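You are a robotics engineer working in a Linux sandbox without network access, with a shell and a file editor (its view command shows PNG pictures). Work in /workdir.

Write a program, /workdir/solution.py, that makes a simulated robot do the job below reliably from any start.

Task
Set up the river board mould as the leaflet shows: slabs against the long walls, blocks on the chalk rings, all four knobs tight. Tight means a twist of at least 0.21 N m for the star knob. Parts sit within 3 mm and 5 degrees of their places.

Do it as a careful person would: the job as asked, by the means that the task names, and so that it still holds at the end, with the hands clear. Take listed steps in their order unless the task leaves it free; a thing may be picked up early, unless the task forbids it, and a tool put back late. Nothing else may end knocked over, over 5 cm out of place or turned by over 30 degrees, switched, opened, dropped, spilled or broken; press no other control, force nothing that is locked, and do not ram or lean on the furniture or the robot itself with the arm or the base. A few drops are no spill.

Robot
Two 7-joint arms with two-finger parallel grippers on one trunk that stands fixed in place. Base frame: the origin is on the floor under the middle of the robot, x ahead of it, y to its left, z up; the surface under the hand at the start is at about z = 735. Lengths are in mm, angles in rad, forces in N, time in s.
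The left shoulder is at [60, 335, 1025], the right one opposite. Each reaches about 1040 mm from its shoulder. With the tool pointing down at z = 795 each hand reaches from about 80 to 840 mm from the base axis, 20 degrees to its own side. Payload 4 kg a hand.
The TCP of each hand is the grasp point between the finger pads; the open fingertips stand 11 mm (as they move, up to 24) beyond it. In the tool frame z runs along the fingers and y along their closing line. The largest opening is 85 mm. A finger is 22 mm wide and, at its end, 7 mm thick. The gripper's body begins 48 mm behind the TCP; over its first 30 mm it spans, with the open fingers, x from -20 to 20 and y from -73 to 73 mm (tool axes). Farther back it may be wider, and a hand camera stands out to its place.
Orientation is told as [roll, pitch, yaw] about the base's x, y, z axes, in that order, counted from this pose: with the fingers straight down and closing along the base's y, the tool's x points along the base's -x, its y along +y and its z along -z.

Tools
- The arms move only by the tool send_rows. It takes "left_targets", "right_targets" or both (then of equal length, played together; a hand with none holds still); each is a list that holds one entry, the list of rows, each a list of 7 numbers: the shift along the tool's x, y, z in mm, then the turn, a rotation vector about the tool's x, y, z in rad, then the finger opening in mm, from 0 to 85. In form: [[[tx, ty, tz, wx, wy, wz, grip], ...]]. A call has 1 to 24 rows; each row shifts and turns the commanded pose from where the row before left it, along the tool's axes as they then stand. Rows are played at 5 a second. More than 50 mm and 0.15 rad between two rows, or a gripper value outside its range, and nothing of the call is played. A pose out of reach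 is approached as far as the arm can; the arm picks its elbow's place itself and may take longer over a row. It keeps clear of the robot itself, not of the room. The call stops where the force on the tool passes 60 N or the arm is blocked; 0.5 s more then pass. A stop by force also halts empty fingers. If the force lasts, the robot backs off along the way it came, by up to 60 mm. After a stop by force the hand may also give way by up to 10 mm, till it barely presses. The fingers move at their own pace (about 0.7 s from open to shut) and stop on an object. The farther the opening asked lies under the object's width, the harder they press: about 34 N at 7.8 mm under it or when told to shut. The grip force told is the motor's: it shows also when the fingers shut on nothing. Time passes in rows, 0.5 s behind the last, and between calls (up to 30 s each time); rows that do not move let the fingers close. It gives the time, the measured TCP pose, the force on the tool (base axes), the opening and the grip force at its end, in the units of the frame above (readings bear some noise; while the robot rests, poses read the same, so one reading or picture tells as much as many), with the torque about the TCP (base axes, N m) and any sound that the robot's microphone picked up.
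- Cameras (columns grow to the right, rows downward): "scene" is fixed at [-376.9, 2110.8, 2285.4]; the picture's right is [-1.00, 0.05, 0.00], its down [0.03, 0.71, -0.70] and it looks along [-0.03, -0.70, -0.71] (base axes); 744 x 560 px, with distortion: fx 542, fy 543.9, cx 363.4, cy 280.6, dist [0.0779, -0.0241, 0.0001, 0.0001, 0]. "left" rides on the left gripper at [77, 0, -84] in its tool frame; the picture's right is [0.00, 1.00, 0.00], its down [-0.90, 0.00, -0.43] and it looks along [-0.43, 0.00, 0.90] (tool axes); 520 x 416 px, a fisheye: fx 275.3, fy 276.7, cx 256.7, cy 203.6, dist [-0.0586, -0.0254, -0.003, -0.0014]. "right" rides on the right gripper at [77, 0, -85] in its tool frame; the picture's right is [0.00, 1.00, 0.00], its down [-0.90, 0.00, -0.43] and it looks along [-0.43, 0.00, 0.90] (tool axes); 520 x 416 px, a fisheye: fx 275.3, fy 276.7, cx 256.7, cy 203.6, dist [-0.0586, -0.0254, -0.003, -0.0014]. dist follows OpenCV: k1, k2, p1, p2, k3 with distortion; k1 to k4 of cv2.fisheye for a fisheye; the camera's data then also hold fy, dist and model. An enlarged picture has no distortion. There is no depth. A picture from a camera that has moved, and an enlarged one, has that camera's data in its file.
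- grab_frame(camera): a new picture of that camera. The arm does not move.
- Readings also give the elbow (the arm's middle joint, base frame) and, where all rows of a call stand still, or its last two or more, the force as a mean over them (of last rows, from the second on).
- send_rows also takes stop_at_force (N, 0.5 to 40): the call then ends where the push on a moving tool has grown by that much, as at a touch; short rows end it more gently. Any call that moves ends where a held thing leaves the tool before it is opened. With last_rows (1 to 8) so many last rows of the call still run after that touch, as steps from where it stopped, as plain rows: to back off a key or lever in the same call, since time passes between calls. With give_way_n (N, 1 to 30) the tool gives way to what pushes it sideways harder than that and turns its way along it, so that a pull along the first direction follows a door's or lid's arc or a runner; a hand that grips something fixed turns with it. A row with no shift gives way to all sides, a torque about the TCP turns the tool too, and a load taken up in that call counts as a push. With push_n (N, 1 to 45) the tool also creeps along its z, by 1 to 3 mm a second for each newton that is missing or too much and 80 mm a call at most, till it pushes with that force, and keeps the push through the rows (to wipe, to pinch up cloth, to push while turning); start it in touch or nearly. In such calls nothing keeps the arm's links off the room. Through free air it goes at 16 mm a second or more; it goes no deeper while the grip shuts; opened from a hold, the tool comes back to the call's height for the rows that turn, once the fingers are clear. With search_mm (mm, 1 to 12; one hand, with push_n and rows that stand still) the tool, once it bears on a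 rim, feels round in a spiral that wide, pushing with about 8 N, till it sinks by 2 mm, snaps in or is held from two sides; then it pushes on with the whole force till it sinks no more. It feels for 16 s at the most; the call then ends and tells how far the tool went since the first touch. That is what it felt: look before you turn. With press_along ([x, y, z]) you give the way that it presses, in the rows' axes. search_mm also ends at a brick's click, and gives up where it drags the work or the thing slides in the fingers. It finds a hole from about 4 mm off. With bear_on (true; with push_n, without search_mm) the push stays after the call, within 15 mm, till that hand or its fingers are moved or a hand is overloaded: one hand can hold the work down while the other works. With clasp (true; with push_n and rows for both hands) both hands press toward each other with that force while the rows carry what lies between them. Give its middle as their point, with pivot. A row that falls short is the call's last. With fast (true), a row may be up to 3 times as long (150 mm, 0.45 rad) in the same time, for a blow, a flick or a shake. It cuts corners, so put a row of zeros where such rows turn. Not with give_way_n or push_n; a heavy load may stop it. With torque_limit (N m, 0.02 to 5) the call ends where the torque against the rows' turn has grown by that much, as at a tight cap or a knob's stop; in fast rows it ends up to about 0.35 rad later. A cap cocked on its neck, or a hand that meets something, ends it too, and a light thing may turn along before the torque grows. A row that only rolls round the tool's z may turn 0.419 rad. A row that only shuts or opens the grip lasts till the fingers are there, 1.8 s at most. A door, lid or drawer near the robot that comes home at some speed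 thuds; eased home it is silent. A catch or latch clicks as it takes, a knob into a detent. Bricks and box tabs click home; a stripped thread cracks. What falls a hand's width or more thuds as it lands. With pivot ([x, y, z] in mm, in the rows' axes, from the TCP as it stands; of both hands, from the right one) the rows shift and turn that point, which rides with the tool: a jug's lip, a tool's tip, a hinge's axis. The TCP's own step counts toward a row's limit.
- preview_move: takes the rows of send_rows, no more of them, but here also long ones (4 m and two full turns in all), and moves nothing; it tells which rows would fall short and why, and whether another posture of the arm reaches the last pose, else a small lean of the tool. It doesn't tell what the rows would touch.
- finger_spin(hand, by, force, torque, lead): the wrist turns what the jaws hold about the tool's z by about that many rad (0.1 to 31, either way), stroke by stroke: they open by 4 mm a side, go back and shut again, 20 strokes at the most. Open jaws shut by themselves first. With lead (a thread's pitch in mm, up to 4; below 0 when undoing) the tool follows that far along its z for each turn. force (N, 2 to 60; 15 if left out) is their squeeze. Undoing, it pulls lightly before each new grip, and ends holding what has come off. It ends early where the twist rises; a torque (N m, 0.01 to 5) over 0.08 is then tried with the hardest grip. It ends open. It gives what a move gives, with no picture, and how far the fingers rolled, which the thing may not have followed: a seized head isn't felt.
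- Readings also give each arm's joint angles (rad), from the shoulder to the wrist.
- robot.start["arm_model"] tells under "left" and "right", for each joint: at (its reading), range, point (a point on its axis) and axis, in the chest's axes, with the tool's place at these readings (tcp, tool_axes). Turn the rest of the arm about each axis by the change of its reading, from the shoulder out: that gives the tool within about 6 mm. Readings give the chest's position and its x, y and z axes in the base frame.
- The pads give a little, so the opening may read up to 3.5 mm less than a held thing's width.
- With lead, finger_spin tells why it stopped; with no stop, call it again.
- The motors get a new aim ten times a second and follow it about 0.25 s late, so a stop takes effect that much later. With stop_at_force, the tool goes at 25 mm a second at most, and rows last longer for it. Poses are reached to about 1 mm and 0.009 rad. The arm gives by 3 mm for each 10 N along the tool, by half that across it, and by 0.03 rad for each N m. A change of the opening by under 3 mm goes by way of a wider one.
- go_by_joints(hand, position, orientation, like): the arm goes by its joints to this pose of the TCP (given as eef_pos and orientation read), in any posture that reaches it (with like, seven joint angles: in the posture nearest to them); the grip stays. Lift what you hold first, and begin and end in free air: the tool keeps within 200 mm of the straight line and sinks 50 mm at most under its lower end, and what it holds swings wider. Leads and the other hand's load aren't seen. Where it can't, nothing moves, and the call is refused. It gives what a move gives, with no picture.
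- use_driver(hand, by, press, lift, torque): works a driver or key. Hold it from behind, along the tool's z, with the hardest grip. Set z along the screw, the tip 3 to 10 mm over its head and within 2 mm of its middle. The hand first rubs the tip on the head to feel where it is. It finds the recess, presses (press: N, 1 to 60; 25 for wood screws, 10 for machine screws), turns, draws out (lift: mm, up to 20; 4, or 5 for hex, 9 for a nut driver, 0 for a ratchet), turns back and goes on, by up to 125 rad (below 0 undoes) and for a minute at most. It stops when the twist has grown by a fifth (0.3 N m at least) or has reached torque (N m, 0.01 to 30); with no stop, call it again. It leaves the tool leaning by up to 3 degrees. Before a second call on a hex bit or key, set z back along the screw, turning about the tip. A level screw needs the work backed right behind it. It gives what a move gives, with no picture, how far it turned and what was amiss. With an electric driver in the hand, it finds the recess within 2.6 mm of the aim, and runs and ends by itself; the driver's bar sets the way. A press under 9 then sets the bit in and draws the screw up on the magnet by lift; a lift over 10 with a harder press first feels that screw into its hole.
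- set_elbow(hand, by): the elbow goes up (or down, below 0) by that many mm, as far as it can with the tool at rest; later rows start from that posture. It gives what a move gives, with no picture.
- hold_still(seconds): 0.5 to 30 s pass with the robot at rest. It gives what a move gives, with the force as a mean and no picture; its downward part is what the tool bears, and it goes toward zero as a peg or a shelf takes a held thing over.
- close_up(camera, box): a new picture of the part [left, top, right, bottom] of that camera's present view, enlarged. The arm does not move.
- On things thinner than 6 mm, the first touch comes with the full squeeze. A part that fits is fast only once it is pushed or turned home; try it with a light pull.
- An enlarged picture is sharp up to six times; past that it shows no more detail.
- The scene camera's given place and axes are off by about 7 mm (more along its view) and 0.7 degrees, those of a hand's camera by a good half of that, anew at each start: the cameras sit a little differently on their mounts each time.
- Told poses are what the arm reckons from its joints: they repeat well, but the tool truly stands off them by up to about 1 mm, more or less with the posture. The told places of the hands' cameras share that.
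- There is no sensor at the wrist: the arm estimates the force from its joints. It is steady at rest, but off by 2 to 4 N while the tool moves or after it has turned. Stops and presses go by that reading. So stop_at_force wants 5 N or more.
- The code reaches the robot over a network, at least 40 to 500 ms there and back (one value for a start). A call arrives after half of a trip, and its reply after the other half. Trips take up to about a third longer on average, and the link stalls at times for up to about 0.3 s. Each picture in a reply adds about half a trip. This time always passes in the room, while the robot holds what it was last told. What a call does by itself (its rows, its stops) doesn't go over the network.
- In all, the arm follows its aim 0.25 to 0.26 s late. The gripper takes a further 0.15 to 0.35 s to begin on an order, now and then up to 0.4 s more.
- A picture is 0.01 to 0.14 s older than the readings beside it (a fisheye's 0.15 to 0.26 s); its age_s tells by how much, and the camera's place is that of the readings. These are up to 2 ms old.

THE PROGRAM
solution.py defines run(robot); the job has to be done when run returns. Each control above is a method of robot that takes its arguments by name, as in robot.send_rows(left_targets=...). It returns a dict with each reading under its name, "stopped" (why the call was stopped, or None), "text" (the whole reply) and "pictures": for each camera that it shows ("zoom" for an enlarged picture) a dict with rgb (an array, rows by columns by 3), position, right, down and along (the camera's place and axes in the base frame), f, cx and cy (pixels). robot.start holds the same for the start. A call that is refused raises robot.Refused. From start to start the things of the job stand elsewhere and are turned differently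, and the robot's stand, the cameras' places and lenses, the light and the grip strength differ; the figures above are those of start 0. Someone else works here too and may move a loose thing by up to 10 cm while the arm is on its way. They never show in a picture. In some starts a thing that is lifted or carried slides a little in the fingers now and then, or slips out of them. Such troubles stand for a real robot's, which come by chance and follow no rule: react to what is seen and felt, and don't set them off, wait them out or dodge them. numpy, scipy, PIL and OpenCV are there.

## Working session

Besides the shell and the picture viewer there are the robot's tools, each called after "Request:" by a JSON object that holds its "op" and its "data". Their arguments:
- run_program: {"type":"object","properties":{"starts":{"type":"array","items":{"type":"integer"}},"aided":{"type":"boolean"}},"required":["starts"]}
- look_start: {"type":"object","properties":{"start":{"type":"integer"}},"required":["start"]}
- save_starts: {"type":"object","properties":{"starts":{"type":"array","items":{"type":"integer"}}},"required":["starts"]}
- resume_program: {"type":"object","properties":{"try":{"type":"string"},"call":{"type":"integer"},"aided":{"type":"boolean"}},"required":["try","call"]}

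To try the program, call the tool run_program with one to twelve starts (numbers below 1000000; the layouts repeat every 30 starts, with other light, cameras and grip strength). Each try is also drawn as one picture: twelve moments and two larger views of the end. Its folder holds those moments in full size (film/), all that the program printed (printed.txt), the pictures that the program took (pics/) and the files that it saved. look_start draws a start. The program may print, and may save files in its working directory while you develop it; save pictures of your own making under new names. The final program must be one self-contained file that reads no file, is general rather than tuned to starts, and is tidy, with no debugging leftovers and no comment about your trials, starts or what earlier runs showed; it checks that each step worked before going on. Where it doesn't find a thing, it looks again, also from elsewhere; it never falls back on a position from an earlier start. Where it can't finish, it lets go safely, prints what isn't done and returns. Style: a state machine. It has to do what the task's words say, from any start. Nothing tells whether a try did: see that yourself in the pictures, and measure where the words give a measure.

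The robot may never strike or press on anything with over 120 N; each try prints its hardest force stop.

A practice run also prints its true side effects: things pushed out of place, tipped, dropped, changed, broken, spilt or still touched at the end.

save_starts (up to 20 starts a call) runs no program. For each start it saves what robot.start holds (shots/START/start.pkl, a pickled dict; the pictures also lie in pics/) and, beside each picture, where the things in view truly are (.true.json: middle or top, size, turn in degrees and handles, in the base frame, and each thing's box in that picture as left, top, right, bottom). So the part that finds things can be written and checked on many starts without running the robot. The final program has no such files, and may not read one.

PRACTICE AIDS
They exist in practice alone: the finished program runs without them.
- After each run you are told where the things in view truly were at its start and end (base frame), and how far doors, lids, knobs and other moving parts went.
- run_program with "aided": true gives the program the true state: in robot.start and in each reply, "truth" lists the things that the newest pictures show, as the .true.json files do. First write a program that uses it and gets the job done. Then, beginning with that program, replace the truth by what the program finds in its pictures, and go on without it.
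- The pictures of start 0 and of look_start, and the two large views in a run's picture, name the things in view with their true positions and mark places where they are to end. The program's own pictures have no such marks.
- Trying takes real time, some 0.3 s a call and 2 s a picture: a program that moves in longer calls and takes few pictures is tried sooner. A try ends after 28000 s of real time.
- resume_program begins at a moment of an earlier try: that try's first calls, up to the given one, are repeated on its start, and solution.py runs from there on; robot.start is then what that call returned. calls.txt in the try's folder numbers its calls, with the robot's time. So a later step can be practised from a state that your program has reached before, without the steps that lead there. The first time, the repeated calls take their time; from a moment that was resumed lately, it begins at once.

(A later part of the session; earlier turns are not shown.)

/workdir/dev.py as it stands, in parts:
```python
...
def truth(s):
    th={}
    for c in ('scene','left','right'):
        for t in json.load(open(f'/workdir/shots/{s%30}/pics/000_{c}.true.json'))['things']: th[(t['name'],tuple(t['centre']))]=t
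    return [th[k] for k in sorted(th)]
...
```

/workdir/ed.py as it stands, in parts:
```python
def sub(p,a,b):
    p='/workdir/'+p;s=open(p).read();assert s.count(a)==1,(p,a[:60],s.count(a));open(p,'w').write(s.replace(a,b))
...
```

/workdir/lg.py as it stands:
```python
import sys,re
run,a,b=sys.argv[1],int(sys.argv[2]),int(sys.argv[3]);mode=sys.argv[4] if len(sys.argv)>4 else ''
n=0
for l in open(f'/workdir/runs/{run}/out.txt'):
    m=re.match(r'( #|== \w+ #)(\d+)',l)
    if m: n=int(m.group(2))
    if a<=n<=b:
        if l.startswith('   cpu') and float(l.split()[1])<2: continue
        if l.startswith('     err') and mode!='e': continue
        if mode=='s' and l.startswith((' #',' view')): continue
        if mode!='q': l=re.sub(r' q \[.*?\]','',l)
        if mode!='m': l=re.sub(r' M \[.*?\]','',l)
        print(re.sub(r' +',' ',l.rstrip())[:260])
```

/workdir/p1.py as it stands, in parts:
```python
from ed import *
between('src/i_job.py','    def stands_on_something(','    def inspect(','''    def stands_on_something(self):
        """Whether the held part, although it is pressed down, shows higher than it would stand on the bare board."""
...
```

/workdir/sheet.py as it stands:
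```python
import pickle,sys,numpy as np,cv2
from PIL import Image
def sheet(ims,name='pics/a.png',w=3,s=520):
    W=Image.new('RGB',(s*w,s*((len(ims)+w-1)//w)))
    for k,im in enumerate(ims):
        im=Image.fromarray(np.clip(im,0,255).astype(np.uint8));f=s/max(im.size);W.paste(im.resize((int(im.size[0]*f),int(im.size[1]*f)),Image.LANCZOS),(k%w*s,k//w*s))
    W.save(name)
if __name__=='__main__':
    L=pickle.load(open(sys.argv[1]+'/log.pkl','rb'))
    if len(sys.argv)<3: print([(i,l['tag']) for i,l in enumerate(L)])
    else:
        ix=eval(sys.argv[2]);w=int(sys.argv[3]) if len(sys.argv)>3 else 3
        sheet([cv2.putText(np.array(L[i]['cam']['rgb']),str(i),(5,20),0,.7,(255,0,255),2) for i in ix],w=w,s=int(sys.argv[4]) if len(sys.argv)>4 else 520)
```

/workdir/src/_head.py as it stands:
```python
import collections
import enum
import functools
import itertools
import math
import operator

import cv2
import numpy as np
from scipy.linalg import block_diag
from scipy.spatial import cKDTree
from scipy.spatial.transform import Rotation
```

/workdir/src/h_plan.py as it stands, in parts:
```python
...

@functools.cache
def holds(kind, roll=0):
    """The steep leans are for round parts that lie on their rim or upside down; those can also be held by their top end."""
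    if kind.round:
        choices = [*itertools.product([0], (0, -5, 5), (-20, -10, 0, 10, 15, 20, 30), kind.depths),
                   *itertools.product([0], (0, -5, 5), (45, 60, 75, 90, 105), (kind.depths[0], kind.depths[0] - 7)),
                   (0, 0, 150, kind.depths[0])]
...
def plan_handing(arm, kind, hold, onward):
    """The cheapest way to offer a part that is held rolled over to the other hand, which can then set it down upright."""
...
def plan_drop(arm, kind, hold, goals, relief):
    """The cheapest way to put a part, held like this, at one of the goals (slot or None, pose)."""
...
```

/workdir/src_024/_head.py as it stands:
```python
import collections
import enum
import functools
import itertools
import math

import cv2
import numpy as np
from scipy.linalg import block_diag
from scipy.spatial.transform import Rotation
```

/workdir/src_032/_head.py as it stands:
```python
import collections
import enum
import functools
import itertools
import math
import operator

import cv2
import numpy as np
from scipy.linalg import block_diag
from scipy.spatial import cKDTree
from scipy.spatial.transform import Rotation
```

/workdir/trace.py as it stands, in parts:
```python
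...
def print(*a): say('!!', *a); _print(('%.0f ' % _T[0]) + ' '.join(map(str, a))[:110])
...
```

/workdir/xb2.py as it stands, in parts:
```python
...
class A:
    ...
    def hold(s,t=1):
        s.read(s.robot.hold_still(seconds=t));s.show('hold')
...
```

Request:
{"op": "run_program", "data": {"starts": [150,153,154,155,156,157,158,159,160,161,162,164]}}

```text
start 150: the program ran to its end; ended at 1893 s after 686 calls; force stops 0; side effects: none; picture: runs/033_start150/film.png
truly, at the start (base frame, mm): long mould wall middle [540.0, 125.0, 773.0], turned -180.0 degrees; short mould wall middle [439.0, 223.0, 773.0], turned 0.0 degrees; live-edge walnut slab middle [560.0, -282.0, 764.0], turned 0.0 degrees; clamp bar middle [560.0, 275.0, 758.0], turned 0.0 degrees; long mould wall middle [540.0, 175.0, 773.0], turned -180.0 degrees; short mould wall middle [589.0, 218.0, 773.0], turned 12.0 degrees; live-edge walnut slab middle [560.0, -362.0, 764.0], turned 0.0 degrees; clamp bar middle [560.0, -431.0, 758.0], turned 0.0 degrees; hold-down block middle [450.0, 50.0, 762.0], turned -90.0 degrees; hold-down block middle [446.0, 6.0, 762.0], turned 48.0 degrees; hold-down block middle [450.0, -66.0, 762.0], turned -90.0 degrees; hold-down block middle [450.0, -124.0, 762.0], turned -90.0 degrees; round spirit level middle [341.0, 135.0, 751.0], turned -90.0 degrees; star knob middle [371.0, 50.0, 763.0], turned 37.0 degrees; star knob middle [388.0, -21.0, 763.0], turned -90.0 degrees; star knob middle [408.0, -139.0, 763.0], turned 176.0 degrees
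truly, at the end (base frame, mm): long mould wall middle [510.0, -54.0, 789.0], turned -90.0 degrees; short mould wall middle [580.0, -162.0, 789.0], turned -180.0 degrees; live-edge walnut slab middle [543.0, -54.0, 780.0], turned -90.0 degrees; clamp bar middle [580.0, 1.0, 814.0], turned 0.0 degrees; long mould wall middle [648.0, -53.0, 789.0], turned 90.0 degrees; short mould wall middle [581.0, 54.0, 789.0], turned 1.0 degrees; live-edge walnut slab middle [616.0, -54.0, 780.0], turned 90.0 degrees; clamp bar middle [579.0, -108.0, 814.0], turned 0.0 degrees; hold-down block middle [622.0, -108.0, 800.0], turned -139.0 degrees; hold-down block middle [622.0, 2.0, 800.0], turned 50.0 degrees; hold-down block middle [537.0, -109.0, 800.0], turned -92.0 degrees; hold-down block middle [538.0, 1.0, 800.0], turned -90.0 degrees; round spirit level middle [579.0, -206.0, 772.0], turned -9.0 degrees; star knob middle [647.0, 1.0, 829.0], turned 69.0 degrees; star knob middle [511.0, -108.0, 829.0], turned -67.0 degrees; star knob middle [511.0, 2.0, 829.0], turned -117.0 degrees
718 GRASP: a finger met something beside a clamp bar
1883 The mould is set up.
real 3086 cpu 199 calls 686 pics 169

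start 153: the program ran to its end; ended at 1785 s after 719 calls; force stops 0; side effects: none; picture: runs/033_start153/film.png
truly, at the start (base frame, mm): long mould wall middle [490.0, 175.0, 773.0], turned -180.0 degrees; short mould wall middle [389.0, 273.0, 773.0], turned 0.0 degrees; live-edge walnut slab middle [510.0, -232.0, 764.0], turned 0.0 degrees; clamp bar middle [510.0, 325.0, 758.0], turned 0.0 degrees; long mould wall middle [490.0, 225.0, 773.0], turned -180.0 degrees; short mould wall middle [650.0, 285.0, 770.0], turned -179.0 degrees; live-edge walnut slab middle [510.0, -312.0, 764.0], turned 0.0 degrees; clamp bar middle [510.0, -381.0, 758.0], turned 0.0 degrees; hold-down block middle [400.0, 100.0, 762.0], turned -90.0 degrees; hold-down block middle [400.0, 42.0, 762.0], turned -90.0 degrees; hold-down block middle [400.0, -16.0, 762.0], turned -90.0 degrees; hold-down block middle [400.0, -74.0, 762.0], turned -90.0 degrees; round spirit level middle [373.0, -205.0, 760.0], turned 32.0 degrees; star knob middle [325.0, 117.0, 763.0], turned 179.0 degrees; star knob middle [338.0, 29.0, 763.0], turned -90.0 degrees; star knob middle [338.0, -37.0, 763.0], turned -90.0 degrees
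truly, at the end (base frame, mm): long mould wall middle [595.0, -4.0, 789.0], turned 89.0 degrees; short mould wall middle [527.0, 105.0, 789.0], turned 0.0 degrees; live-edge walnut slab middle [562.0, -5.0, 780.0], turned 89.0 degrees; clamp bar middle [528.0, 51.0, 814.0], turned -1.0 degrees; long mould wall middle [457.0, -3.0, 789.0], turned -91.0 degrees; short mould wall middle [526.0, -112.0, 789.0], turned 180.0 degrees; live-edge walnut slab middle [490.0, -4.0, 780.0], turned -91.0 degrees; clamp bar middle [526.0, -59.0, 814.0], turned -1.0 degrees; hold-down block middle [484.0, -58.0, 800.0], turned -91.0 degrees; hold-down block middle [568.0, -60.0, 800.0], turned -167.0 degrees; hold-down block middle [485.0, 52.0, 800.0], turned -93.0 degrees; hold-down block middle [570.0, 50.0, 800.0], turned -86.0 degrees; round spirit level middle [524.0, -157.0, 772.0], turned -149.0 degrees; star knob middle [459.0, 52.0, 829.0], turned -117.0 degrees; star knob middle [594.0, -59.0, 829.0], turned -64.0 degrees; star knob middle [595.0, 51.0, 829.0], turned -169.0 degrees
570 GRASP: the fingers did not close on a block
1776 The mould is set up.
real 3133 cpu 184 calls 719 pics 180

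start 154: the program ran to its end; ended at 1641 s after 708 calls; force stops 0; side effects: none; picture: runs/033_start154/film.png
truly, at the start (base frame, mm): long mould wall middle [540.0, 275.0, 773.0], turned -180.0 degrees; short mould wall middle [439.0, 373.0, 773.0], turned 0.0 degrees; live-edge walnut slab middle [560.0, -132.0, 764.0], turned 0.0 degrees; clamp bar middle [505.0, 508.0, 750.0], turned 57.0 degrees; long mould wall middle [506.0, 315.0, 773.0], turned -175.0 degrees; short mould wall middle [584.0, 382.0, 773.0], turned -6.0 degrees; live-edge walnut slab middle [560.0, -212.0, 764.0], turned 0.0 degrees; clamp bar middle [560.0, -281.0, 758.0], turned 0.0 degrees; hold-down block middle [465.0, 213.0, 762.0], turned -144.0 degrees; hold-down block middle [450.0, 142.0, 762.0], turned -90.0 degrees; hold-down block middle [434.0, 70.0, 762.0], turned -137.0 degrees; hold-down block middle [450.0, 26.0, 762.0], turned -90.0 degrees; round spirit level middle [377.0, -54.0, 760.0], turned 108.0 degrees; star knob middle [371.0, 252.0, 763.0], turned -176.0 degrees; star knob middle [378.0, 146.0, 763.0], turned 120.0 degrees; star knob middle [378.0, 81.0, 763.0], turned 48.0 degrees
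truly, at the end (base frame, mm): long mould wall middle [512.0, 92.0, 789.0], turned -90.0 degrees; short mould wall middle [581.0, -16.0, 789.0], turned 0.0 degrees; live-edge walnut slab middle [618.0, 93.0, 780.0], turned 90.0 degrees; clamp bar middle [581.0, 148.0, 814.0], turned 0.0 degrees; long mould wall middle [650.0, 92.0, 789.0], turned 90.0 degrees; short mould wall middle [582.0, 200.0, 789.0], turned 0.0 degrees; live-edge walnut slab middle [544.0, 92.0, 780.0], turned -90.0 degrees; clamp bar middle [581.0, 37.0, 814.0], turned 0.0 degrees; hold-down block middle [623.0, 37.0, 800.0], turned -146.0 degrees; hold-down block middle [539.0, 147.0, 800.0], turned -90.0 degrees; hold-down block middle [539.0, 37.0, 800.0], turned 144.0 degrees; hold-down block middle [624.0, 147.0, 800.0], turned -88.0 degrees; round spirit level middle [579.0, -60.0, 772.0], turned -48.0 degrees; star knob middle [648.0, 37.0, 829.0], turned -177.0 degrees; star knob middle [513.0, 148.0, 829.0], turned -171.0 degrees; star knob middle [512.0, 38.0, 829.0], turned 58.0 degrees
424 GRASP: the fingers did not close on a block
670 CARRY: the arm was stopped on its way
1632 The mould is set up.
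real 3065 cpu 205 calls 708 pics 175

start 155: the program ran to its end; ended at 1781 s after 783 calls; force stops 0; side effects: none; picture: runs/033_start155/film.png
truly, at the start (base frame, mm): long mould wall middle [490.0, 175.0, 773.0], turned -180.0 degrees; short mould wall middle [389.0, 273.0, 773.0], turned 0.0 degrees; live-edge walnut slab middle [510.0, -232.0, 764.0], turned 0.0 degrees; clamp bar middle [510.0, 325.0, 758.0], turned 0.0 degrees; long mould wall middle [490.0, 225.0, 773.0], turned -180.0 degrees; short mould wall middle [551.0, 273.0, 773.0], turned 0.0 degrees; live-edge walnut slab middle [510.0, -312.0, 764.0], turned 0.0 degrees; clamp bar middle [510.0, -381.0, 758.0], turned 0.0 degrees; hold-down block middle [411.0, 130.0, 762.0], turned -32.0 degrees; hold-down block middle [386.0, 25.0, 762.0], turned -11.0 degrees; hold-down block middle [396.0, -87.0, 762.0], turned 69.0 degrees; hold-down block middle [386.0, -152.0, 762.0], turned 127.0 degrees; round spirit level middle [355.0, -276.0, 760.0], turned 63.0 degrees; star knob middle [315.0, 139.0, 763.0], turned 76.0 degrees; star knob middle [338.0, 29.0, 763.0], turned -90.0 degrees; star knob middle [307.0, -36.0, 763.0], turned 102.0 degrees
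truly, at the end (base frame, mm): long mould wall middle [597.0, -6.0, 789.0], turned 90.0 degrees; short mould wall middle [530.0, -115.0, 789.0], turned 1.0 degrees; live-edge walnut slab middle [492.0, -7.0, 780.0], turned -90.0 degrees; clamp bar middle [530.0, 47.0, 814.0], turned 0.0 degrees; long mould wall middle [460.0, -7.0, 789.0], turned -90.0 degrees; short mould wall middle [531.0, 102.0, 789.0], turned 0.0 degrees; live-edge walnut slab middle [564.0, -6.0, 780.0], turned 90.0 degrees; clamp bar middle [529.0, -62.0, 814.0], turned 0.0 degrees; hold-down block middle [570.0, -62.0, 800.0], turned -33.0 degrees; hold-down block middle [487.0, -62.0, 800.0], turned -12.0 degrees; round spirit level middle [528.0, -159.0, 772.0], turned -139.0 degrees; star knob middle [596.0, -62.0, 829.0], turned 61.0 degrees; star knob middle [461.0, 49.0, 829.0], turned -99.0 degrees; star knob middle [597.0, 48.0, 829.0], turned 130.0 degrees; star knob middle [460.0, -61.0, 829.0], turned 77.0 degrees; blue work t-shirt middle [679.0, 502.0, 785.0], its own corners (two of the hem, then the upper outer ends) [[636.0, 403.0, 741.0], [654.0, 435.0, 740.0], [719.0, 405.0, 769.0], [704.0, 405.0, 743.0]], the middle of its top edge [700.0, 560.0, 818.0], 12% lying open
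1772 The mould is set up.
real 3363 cpu 208 calls 783 pics 166

start 156: the simulator could not run this start; take another

start 157: the simulator could not run this start; take another

start 158: the program did not end by itself; ended at 292 s after 119 calls; force stops 0; side effects: none; picture: runs/033_start158/film.png
truly, at the start (base frame, mm): long mould wall middle [640.0, 125.0, 773.0], turned -180.0 degrees; short mould wall middle [539.0, 223.0, 773.0], turned 0.0 degrees; live-edge walnut slab middle [660.0, -282.0, 764.0], turned 0.0 degrees; clamp bar middle [537.0, 325.0, 740.0], turned -177.0 degrees; long mould wall middle [640.0, 175.0, 773.0], turned -180.0 degrees; short mould wall middle [801.0, 214.0, 755.0], turned -84.0 degrees; live-edge walnut slab middle [660.0, -362.0, 764.0], turned 0.0 degrees; clamp bar middle [660.0, -431.0, 758.0], turned 0.0 degrees; hold-down block middle [533.0, 77.0, 762.0], turned -68.0 degrees; hold-down block middle [550.0, -8.0, 762.0], turned -90.0 degrees; hold-down block middle [550.0, -66.0, 762.0], turned -90.0 degrees; hold-down block middle [546.0, -163.0, 762.0], turned 14.0 degrees; round spirit level middle [529.0, -320.0, 760.0], turned -8.0 degrees; star knob middle [461.0, 73.0, 763.0], turned 30.0 degrees; star knob middle [488.0, -21.0, 763.0], turned -90.0 degrees; star knob middle [507.0, -98.0, 763.0], turned -72.0 degrees
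truly, at the end (base frame, mm): long mould wall middle [748.0, -54.0, 789.0], turned 90.0 degrees; short mould wall middle [680.0, 53.0, 789.0], turned 1.0 degrees; live-edge walnut slab middle [660.0, -282.0, 764.0], turned 0.0 degrees; clamp bar middle [537.0, 325.0, 740.0], turned -177.0 degrees; long mould wall middle [612.0, -56.0, 789.0], turned -90.0 degrees; short mould wall middle [801.0, 214.0, 755.0], turned -84.0 degrees; live-edge walnut slab middle [660.0, -362.0, 764.0], turned 0.0 degrees; clamp bar middle [660.0, -431.0, 758.0], turned 0.0 degrees; hold-down block middle [533.0, 77.0, 762.0], turned -68.0 degrees; hold-down block middle [550.0, -8.0, 762.0], turned -90.0 degrees; hold-down block middle [550.0, -66.0, 762.0], turned -90.0 degrees; hold-down block middle [546.0, -163.0, 762.0], turned 14.0 degrees; round spirit level middle [529.0, -320.0, 760.0], turned -8.0 degrees; star knob middle [461.0, 73.0, 763.0], turned 30.0 degrees; star knob middle [488.0, -21.0, 763.0], turned -90.0 degrees; star knob middle [507.0, -98.0, 763.0], turned -72.0 degrees

start 159: the simulator could not run this start; take another

start 160: the program ran to its end; ended at 269 s after 102 calls; force stops 0; side effects: none; picture: runs/033_start160/film.png
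truly, at the start (base frame, mm): long mould wall middle [490.0, 275.0, 773.0], turned 180.0 degrees; short mould wall middle [389.0, 373.0, 773.0], turned 0.0 degrees; live-edge walnut slab middle [510.0, -132.0, 764.0], turned 0.0 degrees; clamp bar middle [426.0, 471.0, 740.0], turned -6.0 degrees; long mould wall middle [510.0, 320.0, 773.0], turned -173.0 degrees; short mould wall middle [551.0, 373.0, 773.0], turned 0.0 degrees; live-edge walnut slab middle [510.0, -212.0, 764.0], turned 0.0 degrees; clamp bar middle [510.0, -281.0, 758.0], turned 0.0 degrees; hold-down block middle [416.0, 187.0, 762.0], turned 143.0 degrees; hold-down block middle [400.0, 142.0, 762.0], turned -90.0 degrees; hold-down block middle [400.0, 84.0, 762.0], turned -90.0 degrees; hold-down block middle [369.0, 8.0, 762.0], turned -148.0 degrees; round spirit level middle [338.0, -49.0, 760.0], turned 25.0 degrees; star knob middle [326.0, 199.0, 763.0], turned -90.0 degrees; star knob middle [338.0, 129.0, 763.0], turned -90.0 degrees; star knob middle [316.0, 45.0, 763.0], turned -176.0 degrees
truly, at the end (base frame, mm): long mould wall middle [490.0, 275.0, 773.0], turned -180.0 degrees; short mould wall middle [389.0, 373.0, 773.0], turned 0.0 degrees; live-edge walnut slab middle [510.0, -132.0, 764.0], turned 0.0 degrees; clamp bar middle [426.0, 471.0, 740.0], turned -6.0 degrees; long mould wall middle [381.0, -145.0, 773.0], turned 90.0 degrees; short mould wall middle [551.0, 373.0, 773.0], turned 0.0 degrees; live-edge walnut slab middle [510.0, -212.0, 764.0], turned 0.0 degrees; clamp bar middle [510.0, -281.0, 758.0], turned 0.0 degrees; hold-down block middle [416.0, 187.0, 762.0], turned 143.0 degrees; hold-down block middle [400.0, 142.0, 762.0], turned -90.0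 degrees; hold-down block middle [400.0, 84.0, 762.0], turned -90.0 degrees; hold-down block middle [369.0, 8.0, 762.0], turned -148.0 degrees; round spirit level middle [338.0, -49.0, 760.0], turned 25.0 degrees; star knob middle [338.0, 129.0, 763.0], turned -90.0 degrees; star knob middle [316.0, 45.0, 763.0], turned -176.0 degrees; star knob middle [332.0, -108.0, 763.0], turned 79.0 degrees
181 SET_DOWN: the long wall did not come to stand
185 PUT_ASIDE: there is no free spot
188 PUT_ASIDE: there is no free spot
190 PUT_ASIDE: there is no free spot
192 PUT_ASIDE: there is no free spot
194 PUT_ASIDE: there is no free spot
196 PUT_ASIDE: there is no free spot
198 PUT_ASIDE: there is no free spot
200 PUT_ASIDE: there is no free spot
202 PUT_ASIDE: there is no free spot
204 PUT_ASIDE: there is no free spot
205 PUT_ASIDE: there is no free spot
207 PUT_ASIDE: there is no free spot
209 PUT_ASIDE: there is no free spot
211 PUT_ASIDE: there is no free spot
214 PUT_ASIDE: there is no free spot
216 PUT_ASIDE: there is no free spot
218 PUT_ASIDE: there is no free spot
220 PUT_ASIDE: there is no free spot
222 PUT_ASIDE: there is no free spot
224 PUT_ASIDE: there is no free spot
226 PUT_ASIDE: there is no free spot
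228 PUT_ASIDE: there is no free spot
230 PUT_ASIDE: there is no free spot
232 PUT_ASIDE: there is no free spot
234 PUT_ASIDE: there is no free spot
236 PUT_ASIDE: there is no free spot
237 PUT_ASIDE: there is no free spot
239 PUT_ASIDE: there is no free spot
241 PUT_ASIDE: there is no free spot
243 PUT_ASIDE: there is no free spot
245 PUT_ASIDE: there is no free spot
247 PUT_ASIDE: there is no free spot
249 PUT_ASIDE: there is no free spot
249 Not done: near long wall, far long wall, right short wall, left short wall, near slab, far slab, near right bl
real 594 cpu 87 calls 102 pics 28

start 161: the program ran to its end; ended at 1798 s after 727 calls; force stops 0; side effects: none; picture: runs/033_start161/film.png
truly, at the start (base frame, mm): long mould wall middle [540.0, 125.0, 773.0], turned -180.0 degrees; short mould wall middle [439.0, 223.0, 773.0], turned 0.0 degrees; live-edge walnut slab middle [560.0, -282.0, 764.0], turned 0.0 degrees; clamp bar middle [402.0, 316.0, 755.0], turned 138.0 degrees; long mould wall middle [564.0, 183.0, 773.0], turned 178.0 degrees; short mould wall middle [601.0, 223.0, 773.0], turned 0.0 degrees; live-edge walnut slab middle [560.0, -362.0, 764.0], turned 0.0 degrees; clamp bar middle [501.0, -491.0, 752.0], turned -128.0 degrees; hold-down block middle [439.0, 47.0, 762.0], turned -178.0 degrees; hold-down block middle [450.0, -8.0, 762.0], turned -90.0 degrees; hold-down block middle [448.0, -48.0, 762.0], turned -9.0 degrees; hold-down block middle [459.0, -115.0, 762.0], turned -83.0 degrees; round spirit level middle [402.0, -290.0, 760.0], turned 58.0 degrees; star knob middle [388.0, 45.0, 763.0], turned -90.0 degrees; star knob middle [336.0, -38.0, 748.0], turned -32.0 degrees; star knob middle [359.0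, -180.0, 763.0], turned -160.0 degrees
truly, at the end (base frame, mm): long mould wall middle [649.0, -55.0, 789.0], turned 90.0 degrees; short mould wall middle [580.0, -164.0, 789.0], turned 0.0 degrees; live-edge walnut slab middle [616.0, -55.0, 780.0], turned 90.0 degrees; clamp bar middle [581.0, -1.0, 814.0], turned -180.0 degrees; long mould wall middle [511.0, -56.0, 789.0], turned -90.0 degrees; short mould wall middle [581.0, 52.0, 789.0], turned 0.0 degrees; live-edge walnut slab middle [543.0, -55.0, 780.0], turned -90.0 degrees; clamp bar middle [580.0, -111.0, 814.0], turned 0.0 degrees; hold-down block middle [538.0, 0.0, 800.0], turned -107.0 degrees; hold-down block middle [623.0, -110.0, 800.0], turned -133.0 degrees; hold-down block middle [623.0, -1.0, 800.0], turned -9.0 degrees; hold-down block middle [538.0, -111.0, 800.0], turned -85.0 degrees; round spirit level middle [579.0, -209.0, 772.0], turned -137.0 degrees; star knob middle [512.0, -1.0, 829.0], turned -70.0 degrees; star knob middle [648.0, -111.0, 829.0], turned -80.0 degrees; star knob middle [512.0, -111.0, 829.0], turned -78.0 degrees
548 GRASP: the fingers did not close on a block
1789 The mould is set up.
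real 3267 cpu 281 calls 727 pics 182

start 162: the program ran to its end; ended at 1521 s after 651 calls; force stops 0; side effects: none; picture: runs/033_start162/film.png
truly, at the start (base frame, mm): long mould wall middle [540.0, 275.0, 773.0], turned -180.0 degrees; short mould wall middle [439.0, 373.0, 773.0], turned 0.0 degrees; live-edge walnut slab middle [560.0, -132.0, 764.0], turned 0.0 degrees; clamp bar middle [560.0, 425.0, 758.0], turned 0.0 degrees; long mould wall middle [540.0, 325.0, 773.0], turned -180.0 degrees; short mould wall middle [601.0, 373.0, 773.0], turned 0.0 degrees; live-edge walnut slab middle [660.0, -235.0, 764.0], turned -3.0 degrees; clamp bar middle [491.0, -352.0, 751.0], turned -102.0 degrees; hold-down block middle [450.0, 200.0, 762.0], turned -90.0 degrees; hold-down block middle [450.0, 142.0, 762.0], turned -90.0 degrees; hold-down block middle [450.0, 84.0, 762.0], turned -90.0 degrees; hold-down block middle [436.0, -28.0, 762.0], turned 125.0 degrees; round spirit level middle [374.0, -67.0, 760.0], turned -40.0 degrees; star knob middle [407.0, 221.0, 763.0], turned -95.0 degrees; star knob middle [372.0, 128.0, 763.0], turned -114.0 degrees; star knob middle [402.0, 69.0, 763.0], turned -140.0 degrees
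truly, at the end (base frame, mm): long mould wall middle [648.0, 94.0, 789.0], turned 90.0 degrees; short mould wall middle [579.0, -15.0, 789.0], turned 1.0 degrees; live-edge walnut slab middle [543.0, 94.0, 780.0], turned -90.0 degrees; clamp bar middle [581.0, 148.0, 814.0], turned -1.0 degrees; long mould wall middle [511.0, 93.0, 789.0], turned -90.0 degrees; short mould wall middle [579.0, 201.0, 789.0], turned 1.0 degrees; live-edge walnut slab middle [616.0, 94.0, 780.0], turned 90.0 degrees; clamp bar middle [580.0, 38.0, 814.0], turned 180.0 degrees; hold-down block middle [538.0, 148.0, 800.0], turned -96.0 degrees; hold-down block middle [538.0, 39.0, 800.0], turned -91.0 degrees; hold-down block middle [622.0, 38.0, 800.0], turned 124.0 degrees; round spirit level middle [579.0, -59.0, 772.0], turned 148.0 degrees; star knob middle [511.0, 39.0, 829.0], turned -121.0 degrees; star knob middle [512.0, 149.0, 829.0], turned -48.0 degrees; star knob middle [648.0, 148.0, 829.0], turned -101.0 degrees; star knob middle [647.0, 38.0, 829.0], turned -64.0 degrees
1513 The mould is set up.
real 2846 cpu 172 calls 651 pics 159

start 164: the program ran to its end; ended at 1563 s after 666 calls; force stops 0; side effects: none; picture: runs/033_start164/film.png
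truly, at the start (base frame, mm): long mould wall middle [540.0, 175.0, 773.0], turned -180.0 degrees; short mould wall middle [439.0, 273.0, 773.0], turned 0.0 degrees; live-edge walnut slab middle [560.0, -232.0, 764.0], turned 0.0 degrees; clamp bar middle [515.0, 381.0, 753.0], turned 88.0 degrees; long mould wall middle [540.0, 225.0, 773.0], turned -180.0 degrees; short mould wall middle [620.0, 333.0, 773.0], turned -13.0 degrees; live-edge walnut slab middle [560.0, -312.0, 764.0], turned 0.0 degrees; clamp bar middle [515.0, -455.0, 751.0], turned 90.0 degrees; hold-down block middle [450.0, 100.0, 762.0], turned -90.0 degrees; hold-down block middle [450.0, 42.0, 762.0], turned -90.0 degrees; hold-down block middle [457.0, -26.0, 762.0], turned -38.0 degrees; hold-down block middle [460.0, -89.0, 762.0], turned 145.0 degrees; round spirit level middle [393.0, -198.0, 760.0], turned 72.0 degrees; star knob middle [378.0, 122.0, 763.0], turned -73.0 degrees; star knob middle [388.0, 29.0, 763.0], turned -90.0 degrees; star knob middle [402.0, -31.0, 763.0], turned -133.0 degrees
truly, at the end (base frame, mm): long mould wall middle [650.0, -3.0, 789.0], turned 89.0 degrees; short mould wall middle [585.0, 105.0, 789.0], turned 0.0 degrees; live-edge walnut slab middle [545.0, -2.0, 780.0], turned -91.0 degrees; clamp bar middle [583.0, 52.0, 814.0], turned 179.0 degrees; long mould wall middle [513.0, -2.0, 789.0], turned -91.0 degrees; short mould wall middle [582.0, -111.0, 789.0], turned 0.0 degrees; live-edge walnut slab middle [618.0, -3.0, 780.0], turned 89.0 degrees; clamp bar middle [582.0, -57.0, 814.0], turned 179.0 degrees; hold-down block middle [625.0, 52.0, 800.0], turned -94.0 degrees; hold-down block middle [624.0, -58.0, 800.0], turned -96.0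 degrees; hold-down block middle [540.0, -56.0, 800.0], turned -38.0 degrees; hold-down block middle [541.0, 54.0, 800.0], turned 144.0 degrees; round spirit level middle [579.0, -155.0, 772.0], turned -129.0 degrees; star knob middle [513.0, -57.0, 829.0], turned -67.0 degrees; star knob middle [650.0, 52.0, 829.0], turned -49.0 degrees; star knob middle [514.0, 53.0, 829.0], turned -54.0 degrees
1555 The mould is set up.
real 2925 cpu 175 calls 666 pics 166
```

```bash
cd /workdir; ls runs/033_start158 runs/033_start15[679] 2>&1 | head -40; tail -5 runs/033_start158/printed.txt; tail -4 runs/033_start158/calls.txt | cut -c1-200; tail -8 runs/033_start158/out.txt | cut -c1-220; free -m; df -h /workdir /tmp | cat; du -sh runs
```

```text
runs/033_start156:
log.pks
out.txt
pics
printed.txt
solution.py

runs/033_start157:
log.pks
out.txt
pics
printed.txt
solution.py

runs/033_start158:
calls.txt
film
film.png
log.pks
out.txt
pics
printed.txt
solution.py

runs/033_start159:
log.pks
out.txt
pics
printed.txt
solution.py
116 276.7 s send_rows
117 276.9 s grab_frame
118 291.6 s send_rows
119 291.8 s grab_frame
   cpu 0.1
== CHOOSE #117 t 277
   plan short wall [800.42 213.39 755.  ] yaw 95.8 up [ -0.  -0. 100.] r0.76 left cost 6.9 hold [ 9.   0.  26.3] lean 0 roll 0 open 12/20/24 None
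   cpu 9.2
== APPROACH #117 t 277
 #118 291.6 go<travel l [784.8, 221.0, 838.7] [-0.174, -0.004, 1.674] F [-1.4, 0.3, 0.9] M [-0.25, -0.3, 0.01] gap 20.0 0.2 q [ 0.15  1.1  -0.04  0.7   0.1   1.18  1.27] 
     err [ 0.02  0.15 -0.27] [0.22 0.06 0.11] 21
 view 41 look_at<approach l fisheye
               total        used        free      shared  buff/cache   available
Mem:            3987         395        3382          13         467        3591
Swap:              0           0           0
Filesystem      Size  Used Avail Use% Mounted on
/dev/vda        252G   13G   69G  17% /
/dev/vda        252G   13G   69G  17% /
12G	runs
```

```bash
cd /workdir && python lg.py 033_start160 40 70 | cut -c1-200 | grep -v "^ view"
```

```text
 #41 95.7 go<travel r [559.6, -224.6, 969.5] [-0.002, 0.004, 1.573] F [-1.7, -2.0, 3.7] gap 85.1 0.1
 #43 101.9 go<travel r [559.5, -255.2, 970.0] [-0.002, 0.004, -1.569] F [-2.4, -2.0, 4.5] gap 85.1 0.1
 #44 103.0 go<travel r [559.6, -255.3, 970.0] [0.0, 0.004, -1.569] F [-2.8, -2.5, 4.3] gap 85.1 0.1
 #46 106.0 go<travel r [379.7, -305.3, 970.3] [0.0, 0.004, -1.569] F [-1.8, -2.1, 4.9] gap 85.1 0.1
 plate [529.71 94.92 769. ] yaw 0.2 up [ -0. 0. 100.]
 part long wall [490.02 275.2 772.99] yaw -179.9 up [ 0. -0. 100.] 0.68
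 part long wall [510.32 319.93 772.99] yaw -172.8 up [ -0. 0. 100.] 0.66
 part short wall [551.25 373.06 772.99] yaw 0.1 up [ 0. 0. 100.] 0.83
 part short wall [388.54 371.73 772.99] yaw 0.3 up [ 0. 0. 100.] 0.79
 part slab [ 510.09 -132.9 763.99] yaw 0.2 up [ 0. 0. 100.] 0.74
 part slab [ 510.08 -213.21 763.99] yaw -0.1 up [ 0. 0. 100.] 0.71
 part block [399.52 83.23 761.99] yaw 0.2 up [ 0. 0. 100.] 0.88
 part block [399.31 141.27 761.99] yaw 2.2 up [ 0. 0. 100.] 0.86
 part block [415.09 186.1 761.99] yaw 1.3 up [ -0. -0. 100.] 0.86
 part block [368.75 7.2 761.99] yaw 2.5 up [ 0. 0. 100.] 0.85
 part clamp bar [425.69 469.57 740. ] yaw -5.6 up [ 0. 0. 100.] 0.75
 part clamp bar [ 510.26 -280.84 757.99] yaw -180.0 up [ -0. -0. 100.] 0.68
 part knob [ 331.89 -108.79 762.99] yaw 19.0 up [ 0. -0. 100.] 0.65
 part knob [315.81 44.22 762.99] yaw 5.0 up [ 0. 0. 100.] 0.64
 part knob [325.46 198.48 762.99] yaw 30.5 up [ 0. -0. 100.] 0.64
 part knob [337.04 127.99 762.99] yaw 31.1 up [ -0. 0. 100.] 0.62
 part spirit level [337.76 -49.61 760.49] yaw 1.9 up [ 0. -0. 100.] 0.66
 cpu 53.4
== CHOOSE #47 t 106
 plan long wall [510.32 319.93 772.99] yaw -172.8 up [ -0. 0. 100.] r0.66 left cost 0.9 hold [ 0. 0. 17.3] lean 0 roll 0 open 16/28/28 near long wall
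== APPROACH #47 t 106
 #48 139.9 go<travel r [479.2, -470.6, 1000.0] [-0.002, -0.005, -1.576] F [-2.7, -1.8, 3.2] gap 85.1 0.0
 #49 145.6 go<travel l [510.3, 320.3, 835.5] [-0.003, 0.004, -3.014] F [-1.4, -1.7, 0.5] gap 28.4 0.1
 plan long wall [509.91 319.41 772.99] yaw -172.6 up [ 0. 0. 100.] r0.92 left cost 0.5 hold [ 0. 0. 17.3] lean 0 roll 0 open 16/28/28 near long wall
== GRASP #50 t 146
 #51 147.5 go<settle l [510.4, 320.4, 835.7] [-0.003, 0.004, -3.014] F [-1.7, -1.4, 0.3] gap 28.4 0.1
 #52 148.6 go<settle l [509.9, 319.8, 835.9] [0.002, -0.002, -3.015] F [-2.4, -2.1, 0.3] gap 28.4 0.0
 #53 151.7 grasp<<module> l [510.0, 319.2, 790.0] [0.002, -0.003, -3.015] F [0.2, 1.1, 1.6] gap 28.4 0.0
 #54 153.2 grip<grasp l [510.1, 319.3, 790.3] [0.002, -0.002, -3.006] F [-0.3, 0.6, 1.6] gap 16.1 42.1
 #56 155.6 go<grasp l [510.0, 320.0, 820.3] [0.002, -0.002, -3.006] F [0.7, 0.9, 0.6] gap 16.1 41.9
 long wall [-19.51 224.96 4.01] yaw -172.5 up [ -0.06 0.18 100. ] r0.92 None | plate [529.71 94.92 769. ] yaw 0.2 up [ -0
== CARRY #56 t 156
 #57 160.8 go<travel l [462.7, 95.0, 935.3] [0.0, 0.0, -1.567] F [0.0, 0.9, -0.8] gap 16.1 41.2
 long wall [-19.51 224.96 4.01] yaw -172.5 up [ -0.06 0.18 100. ] r0.92 None | plate [529.71 94.92 769. ] yaw 0.2 up [ -0
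== ALIGN #57 t 161
 held SLID shift [ 1.16 -0.11 7.66] turn [ 0.08 0.35 -0.28] r0.96
 long wall [-67.75 1.02 141.34] yaw -89.7 up [ 0.15 -0.84 100. ] r0.96 None | plate [529.71 94.92 769. ] yaw 0.2 up [ -0
== PUT_ASIDE #58 t 161
 long wall [-67.75 1.02 141.34] yaw -89.7 up [ 0.15 -0.84 100. ] r0.96 None | plate [529.71 94.92 769. ] yaw 0.2 up [ -0
== CARRY #58 t 161
 #59 168.1 go<travel l [385.6, -129.4, 935.5] [0.003, -0.002, 1.789] F [0.0, -0.8, -1.4] gap 16.1 41.6
 #60 170.3 go<travel l [380.2, -146.1, 935.5] [0.002, 0.0, 1.576] F [-0.3, 0.5, 0.9] gap 16.1 42.5
 long wall [-67.75 1.02 141.34] yaw -89.7 up [ 0.15 -0.84 100. ] r0.96 None | plate [529.71 94.92 769. ] yaw 0.2 up [ -0
== SET_DOWN #60 t 170
 #61 176.0 sink<set_down l [379.5, -145.5, 819.7] [0.002, -0.001, 1.576] F [-0.3, 0.0, -2.7] gap 16.1 41.4
 #62 179.0 sink<set_down l [380.5, -146.1, 795.7] [0.002, 0.002, 1.576] F [-0.3, -1.0, 1.2] gap 16.1 41.9 stopped in row 10 (left hand): the force on the tool changed by as much as was asked; the comm
 #63 180.6 press<set_down l [380.1, -146.2, 795.7] [0.0, 0.001, 1.578] F [1.2, 1.2, 5.7] gap 16.1 42.0
 held SLID shift [-0.88 1.21 1.23] turn [ 0.12 -3.97 -0.7 ] r0.93
!! SET_DOWN: the long wall did not come to stand
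 long wall [-150.83 -239.49 8.16] yaw 90.9 up [-0.15 -6.6 99.78] r0.93 None | plate [529.71 94.92 769. ] yaw 0.2 up [ -0
== RECOVER #64 t 181
 #65 185.4 go<recover l [380.4, -146.0, 930.7] [0.002, 0.002, 1.571] F [1.3, -1.3, -1.3] gap 16.1 42.0
 long wall [-150.83 -239.49 8.16] yaw 90.9 up [-0.15 -6.6 99.78] r0.93 None | plate [529.71 94.92 769. ] yaw 0.2 up [ -0
== PUT_ASIDE #65 t 185
!! PUT_ASIDE: there is no free spot
 long wall [-150.83 -239.49 8.16] yaw 90.9 up [-0.15 -6.6 99.78] r0.93 None | plate [529.71 94.92 769. ] yaw 0.2 up [ -0
== RECOVER #65 t 185
 #66 187.5 go<recover l [380.4, -145.6, 935.5] [0.0, 0.002, 1.571] F [0.6, 0.4, -2.0] gap 16.1 41.7
 long wall [-150.83 -239.49 8.16] yaw 90.9 up [-0.15 -6.6 99.78] r0.93 None | plate [529.71 94.92 769. ] yaw 0.2 up [ -0
== PUT_ASIDE #66 t 188
!! PUT_ASIDE: there is no free spot
 long wall [-150.83 -239.49 8.16] yaw 90.9 up [-0.15 -6.6 99.78] r0.93 None | plate [529.71 94.92 769. ] yaw 0.2 up [ -0
== RECOVER #66 t 188
 #67 189.7 go<recover l [380.4, -145.5, 935.2] [0.002, 0.002, 1.571] F [0.1, 0.9, -1.4] gap 16.1 42.0
 long wall [-150.83 -239.49 8.16] yaw 90.9 up [-0.15 -6.6 99.78] r0.93 None | plate [529.71 94.92 769. ] yaw 0.2 up [ -0
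== PUT_ASIDE #67 t 190
!! PUT_ASIDE: there is no free spot
 long wall [-150.83 -239.49 8.16] yaw 90.9 up [-0.15 -6.6 99.78] r0.93 None | plate [529.71 94.92 769. ] yaw 0.2 up [ -0
== RECOVER #67 t 190
 #68 191.5 go<recover l [380.4, -145.5, 935.7] [0.002, 0.002, 1.571] F [0.0, 0.4, -1.1] gap 16.1 42.0
 long wall [-150.83 -239.49 8.16] yaw 90.9 up [-0.15 -6.6 99.78] r0.93 None | plate [529.71 94.92 769. ] yaw 0.2 up [ -0
== PUT_ASIDE #68 t 192
!! PUT_ASIDE: there is no free spot
 long wall [-150.83 -239.49 8.16] yaw 90.9 up [-0.15 -6.6 99.78] r0.93 None | plate [529.71 94.92 769. ] yaw 0.2 up [ -0
== RECOVER #68 t 192
 #69 193.5 go<recover l [380.4, -145.5, 935.7] [0.002, 0.002, 1.571] F [0.0, 0.5, -1.2] gap 16.1 42.0
 long wall [-150.83 -239.49 8.16] yaw 90.9 up [-0.15 -6.6 99.78] r0.93 None | plate [529.71 94.92 769. ] yaw 0.2 up [ -0
== PUT_ASIDE #69 t 194
!! PUT_ASIDE: there is no free spot
 long wall [-150.83 -239.49 8.16] yaw 90.9 up [-0.15 -6.6 99.78] r0.93 None | plate [529.71 94.92 769. ] yaw 0.2 up [ -0
== RECOVER #69 t 194
 #70 195.6 go<recover l [380.4, -145.5, 935.7] [0.002, 0.002, 1.571] F [0.0, 0.7, -1.5] gap 16.1 41.7
 long wall [-150.83 -239.49 8.16] yaw 90.9 up [-0.15 -6.6 99.78] r0.93 None | plate [529.71 94.92 769. ] yaw 0.2 up [ -0
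== PUT_ASIDE #70 t 196
!! PUT_ASIDE: there is no free spot
 long wall [-150.83 -239.49 8.16] yaw 90.9 up [-0.15 -6.6 99.78] r0.93 None | plate [529.71 94.92 769. ] yaw 0.2 up [ -0
== RECOVER #70 t 196
```

```bash
cd /workdir && dmesg 2>/dev/null | tail -5 | cut -c1-200; for s in 156 157 159; do tail -2 runs/033_start$s/out.txt | cut -c1-120; done; python - <<'E'
from dev import *
import collections
c=collections.Counter()
for s in range(30):
    for t in truth(s): c[t['name']]+=1
print(c)
from PIL import Image
sheet([np.array(Image.open(f'shots/{s}/pics/000_scene.png').convert('RGB')) for s in (0,8,10,15)],w=2,s=744)
E
```

```text
     err [0.4  1.19 0.37] [0.11 0.03 0.09] 10
 view 57 look_at<approach r fisheye
   cpu 0.1
== CHOOSE #199 t 431
   cpu 64.4
== CHOOSE #377 t 869
Counter({'hold-down block': 120, 'star knob': 90, 'clamp bar': 60, 'live-edge walnut slab': 60, 'long mould wall': 60, 'short mould wall': 60, 'round spirit level': 30})
```

View /workdir/pics/a.png

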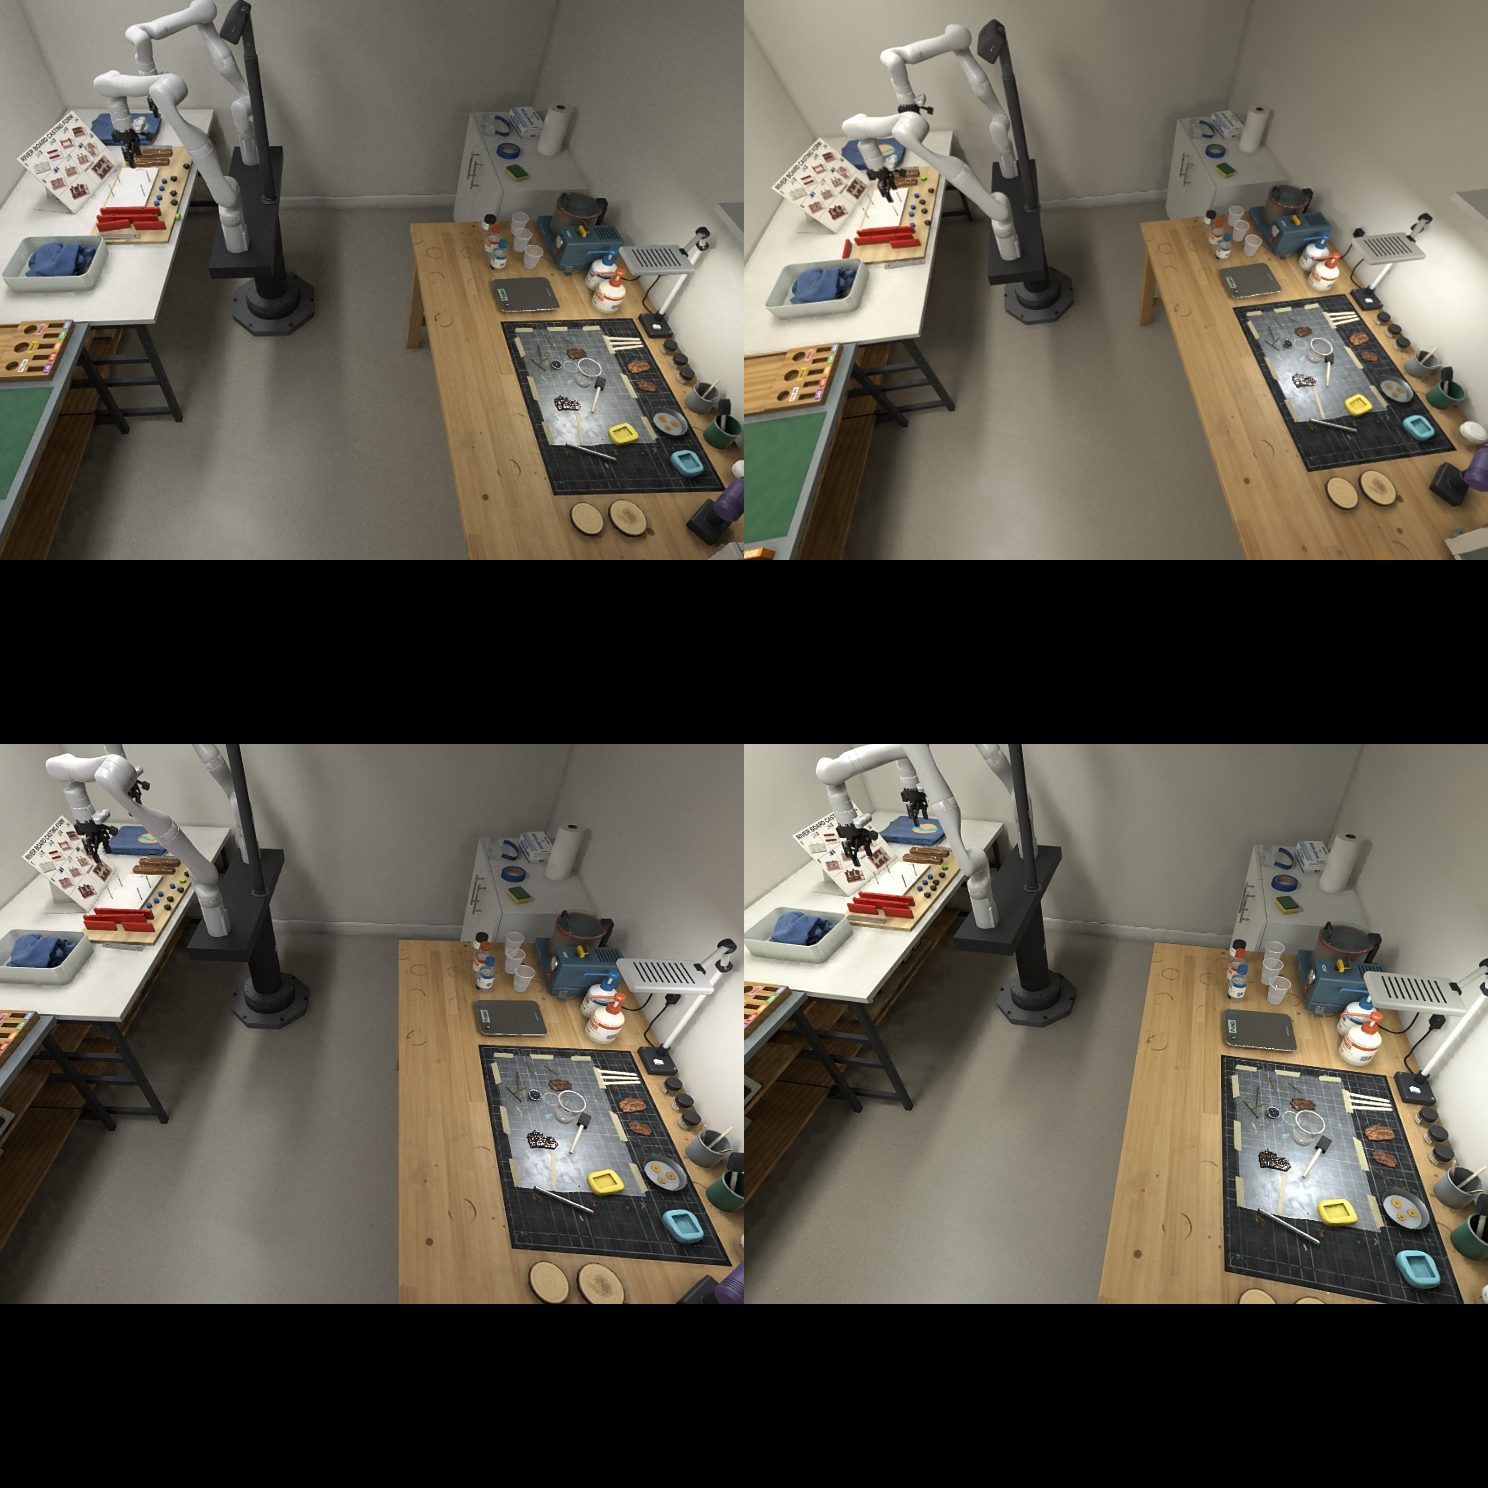

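```bash
cd /workdir && cat > e1.py <<'E'
from ed import *
g='src/g_bench.py';h='src/h_plan.py';j='src/i_job.py'
sub(h,'''
    @functools.cache
    def drops(arm, hold):
        return plan_handing(arm, kind, hold, drops) if hold.roll else plan_drop(arm, kind, hold, goals, emptied)

''','''    direct = functools.cache(lambda arm, hold: plan_drop(arm, kind, hold, goals, emptied))
    drops = functools.cache(lambda arm, hold: plan_handing(arm, kind, hold, direct) if hold.roll else direct(arm, hold))
''')
E
python e1.py; python t43.py 033_start158 117; for s in 150 153 154 155 161 162 164; do echo "--- $s"; python st.py 033_start$s 0 2000 | grep -B0 -E "!!|SEARCH|SURVEY|PUT_AS|>None" | cut -c1-170; done
```

```text
import 84 84
records 111 112
restored 174 180
choose 178 267 7.7
choose 178 267 6.6
choose 178 267 7.2
16 views 244 267
stock 328 333
--- 150
#277 clamp bar l c0.8 L0 >left !!GRASP: a finger met something beside a clamp bar 
#284 clamp bar l c1.3 L0 >left SEARCH#286 
--
#631 spirit level r c7.5 L75 >None SET_DOWN#643 SEARCH#649 
#657 spirit level r c0.6 L0 > INSPECT#677 FINISH#684 !!The mould is set up.
--- 153
#102 short wall l c1.1 L0 >right PUT_ASIDE#111 SET_DOWN#112 
#118 short wall l c0.7 L0 >right PUT_ASIDE#127 SET_DOWN#128 
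--
#229 block l c0.6 L0 >near right !!GRASP: the fingers did not close on a block 
--
#274 block l c0.9 L0 >far right SEARCH#276 
--
#688 spirit level r c0.6 L0 > INSPECT#710 FINISH#717 !!The mould is set up.
--- 154
#193 block l c0.6 L0 >near right !!GRASP: the fingers did not close on a block 
#200 block l c0.7 L0 >near right SEARCH#202 
--
#291 clamp bar l c0.7 L0 >left !!CARRY: the arm was stopped on its way SEARCH#303 
--
#658 spirit level l c0.7 L0 > PUT_ASIDE#670 SET_DOWN#671 
#678 spirit level l c0.7 L0 > INSPECT#700 FINISH#706 !!The mould is set up.
--- 155
#752 spirit level r c0.9 L0 > INSPECT#773 FINISH#781 !!The mould is set up.
--- 161
#104 short wall l c0.6 L0 >left PUT_ASIDE#116 SET_DOWN#117 
--
#213 block r c0.6 L0 >near left !!GRASP: the fingers did not close on a block 
#220 block r c0.7 L0 >near left SEARCH#222 
--
#555 knob l c6.2 L45 >None SET_DOWN#564 SEARCH#570 
--
#693 spirit level r c0.6 L0 > INSPECT#718 FINISH#725 !!The mould is set up.
--- 162
#622 spirit level l c0.7 L0 > INSPECT#643 FINISH#649 !!The mould is set up.
--- 164
#633 spirit level r c0.6 L0 > INSPECT#657 FINISH#664 !!The mould is set up.
```

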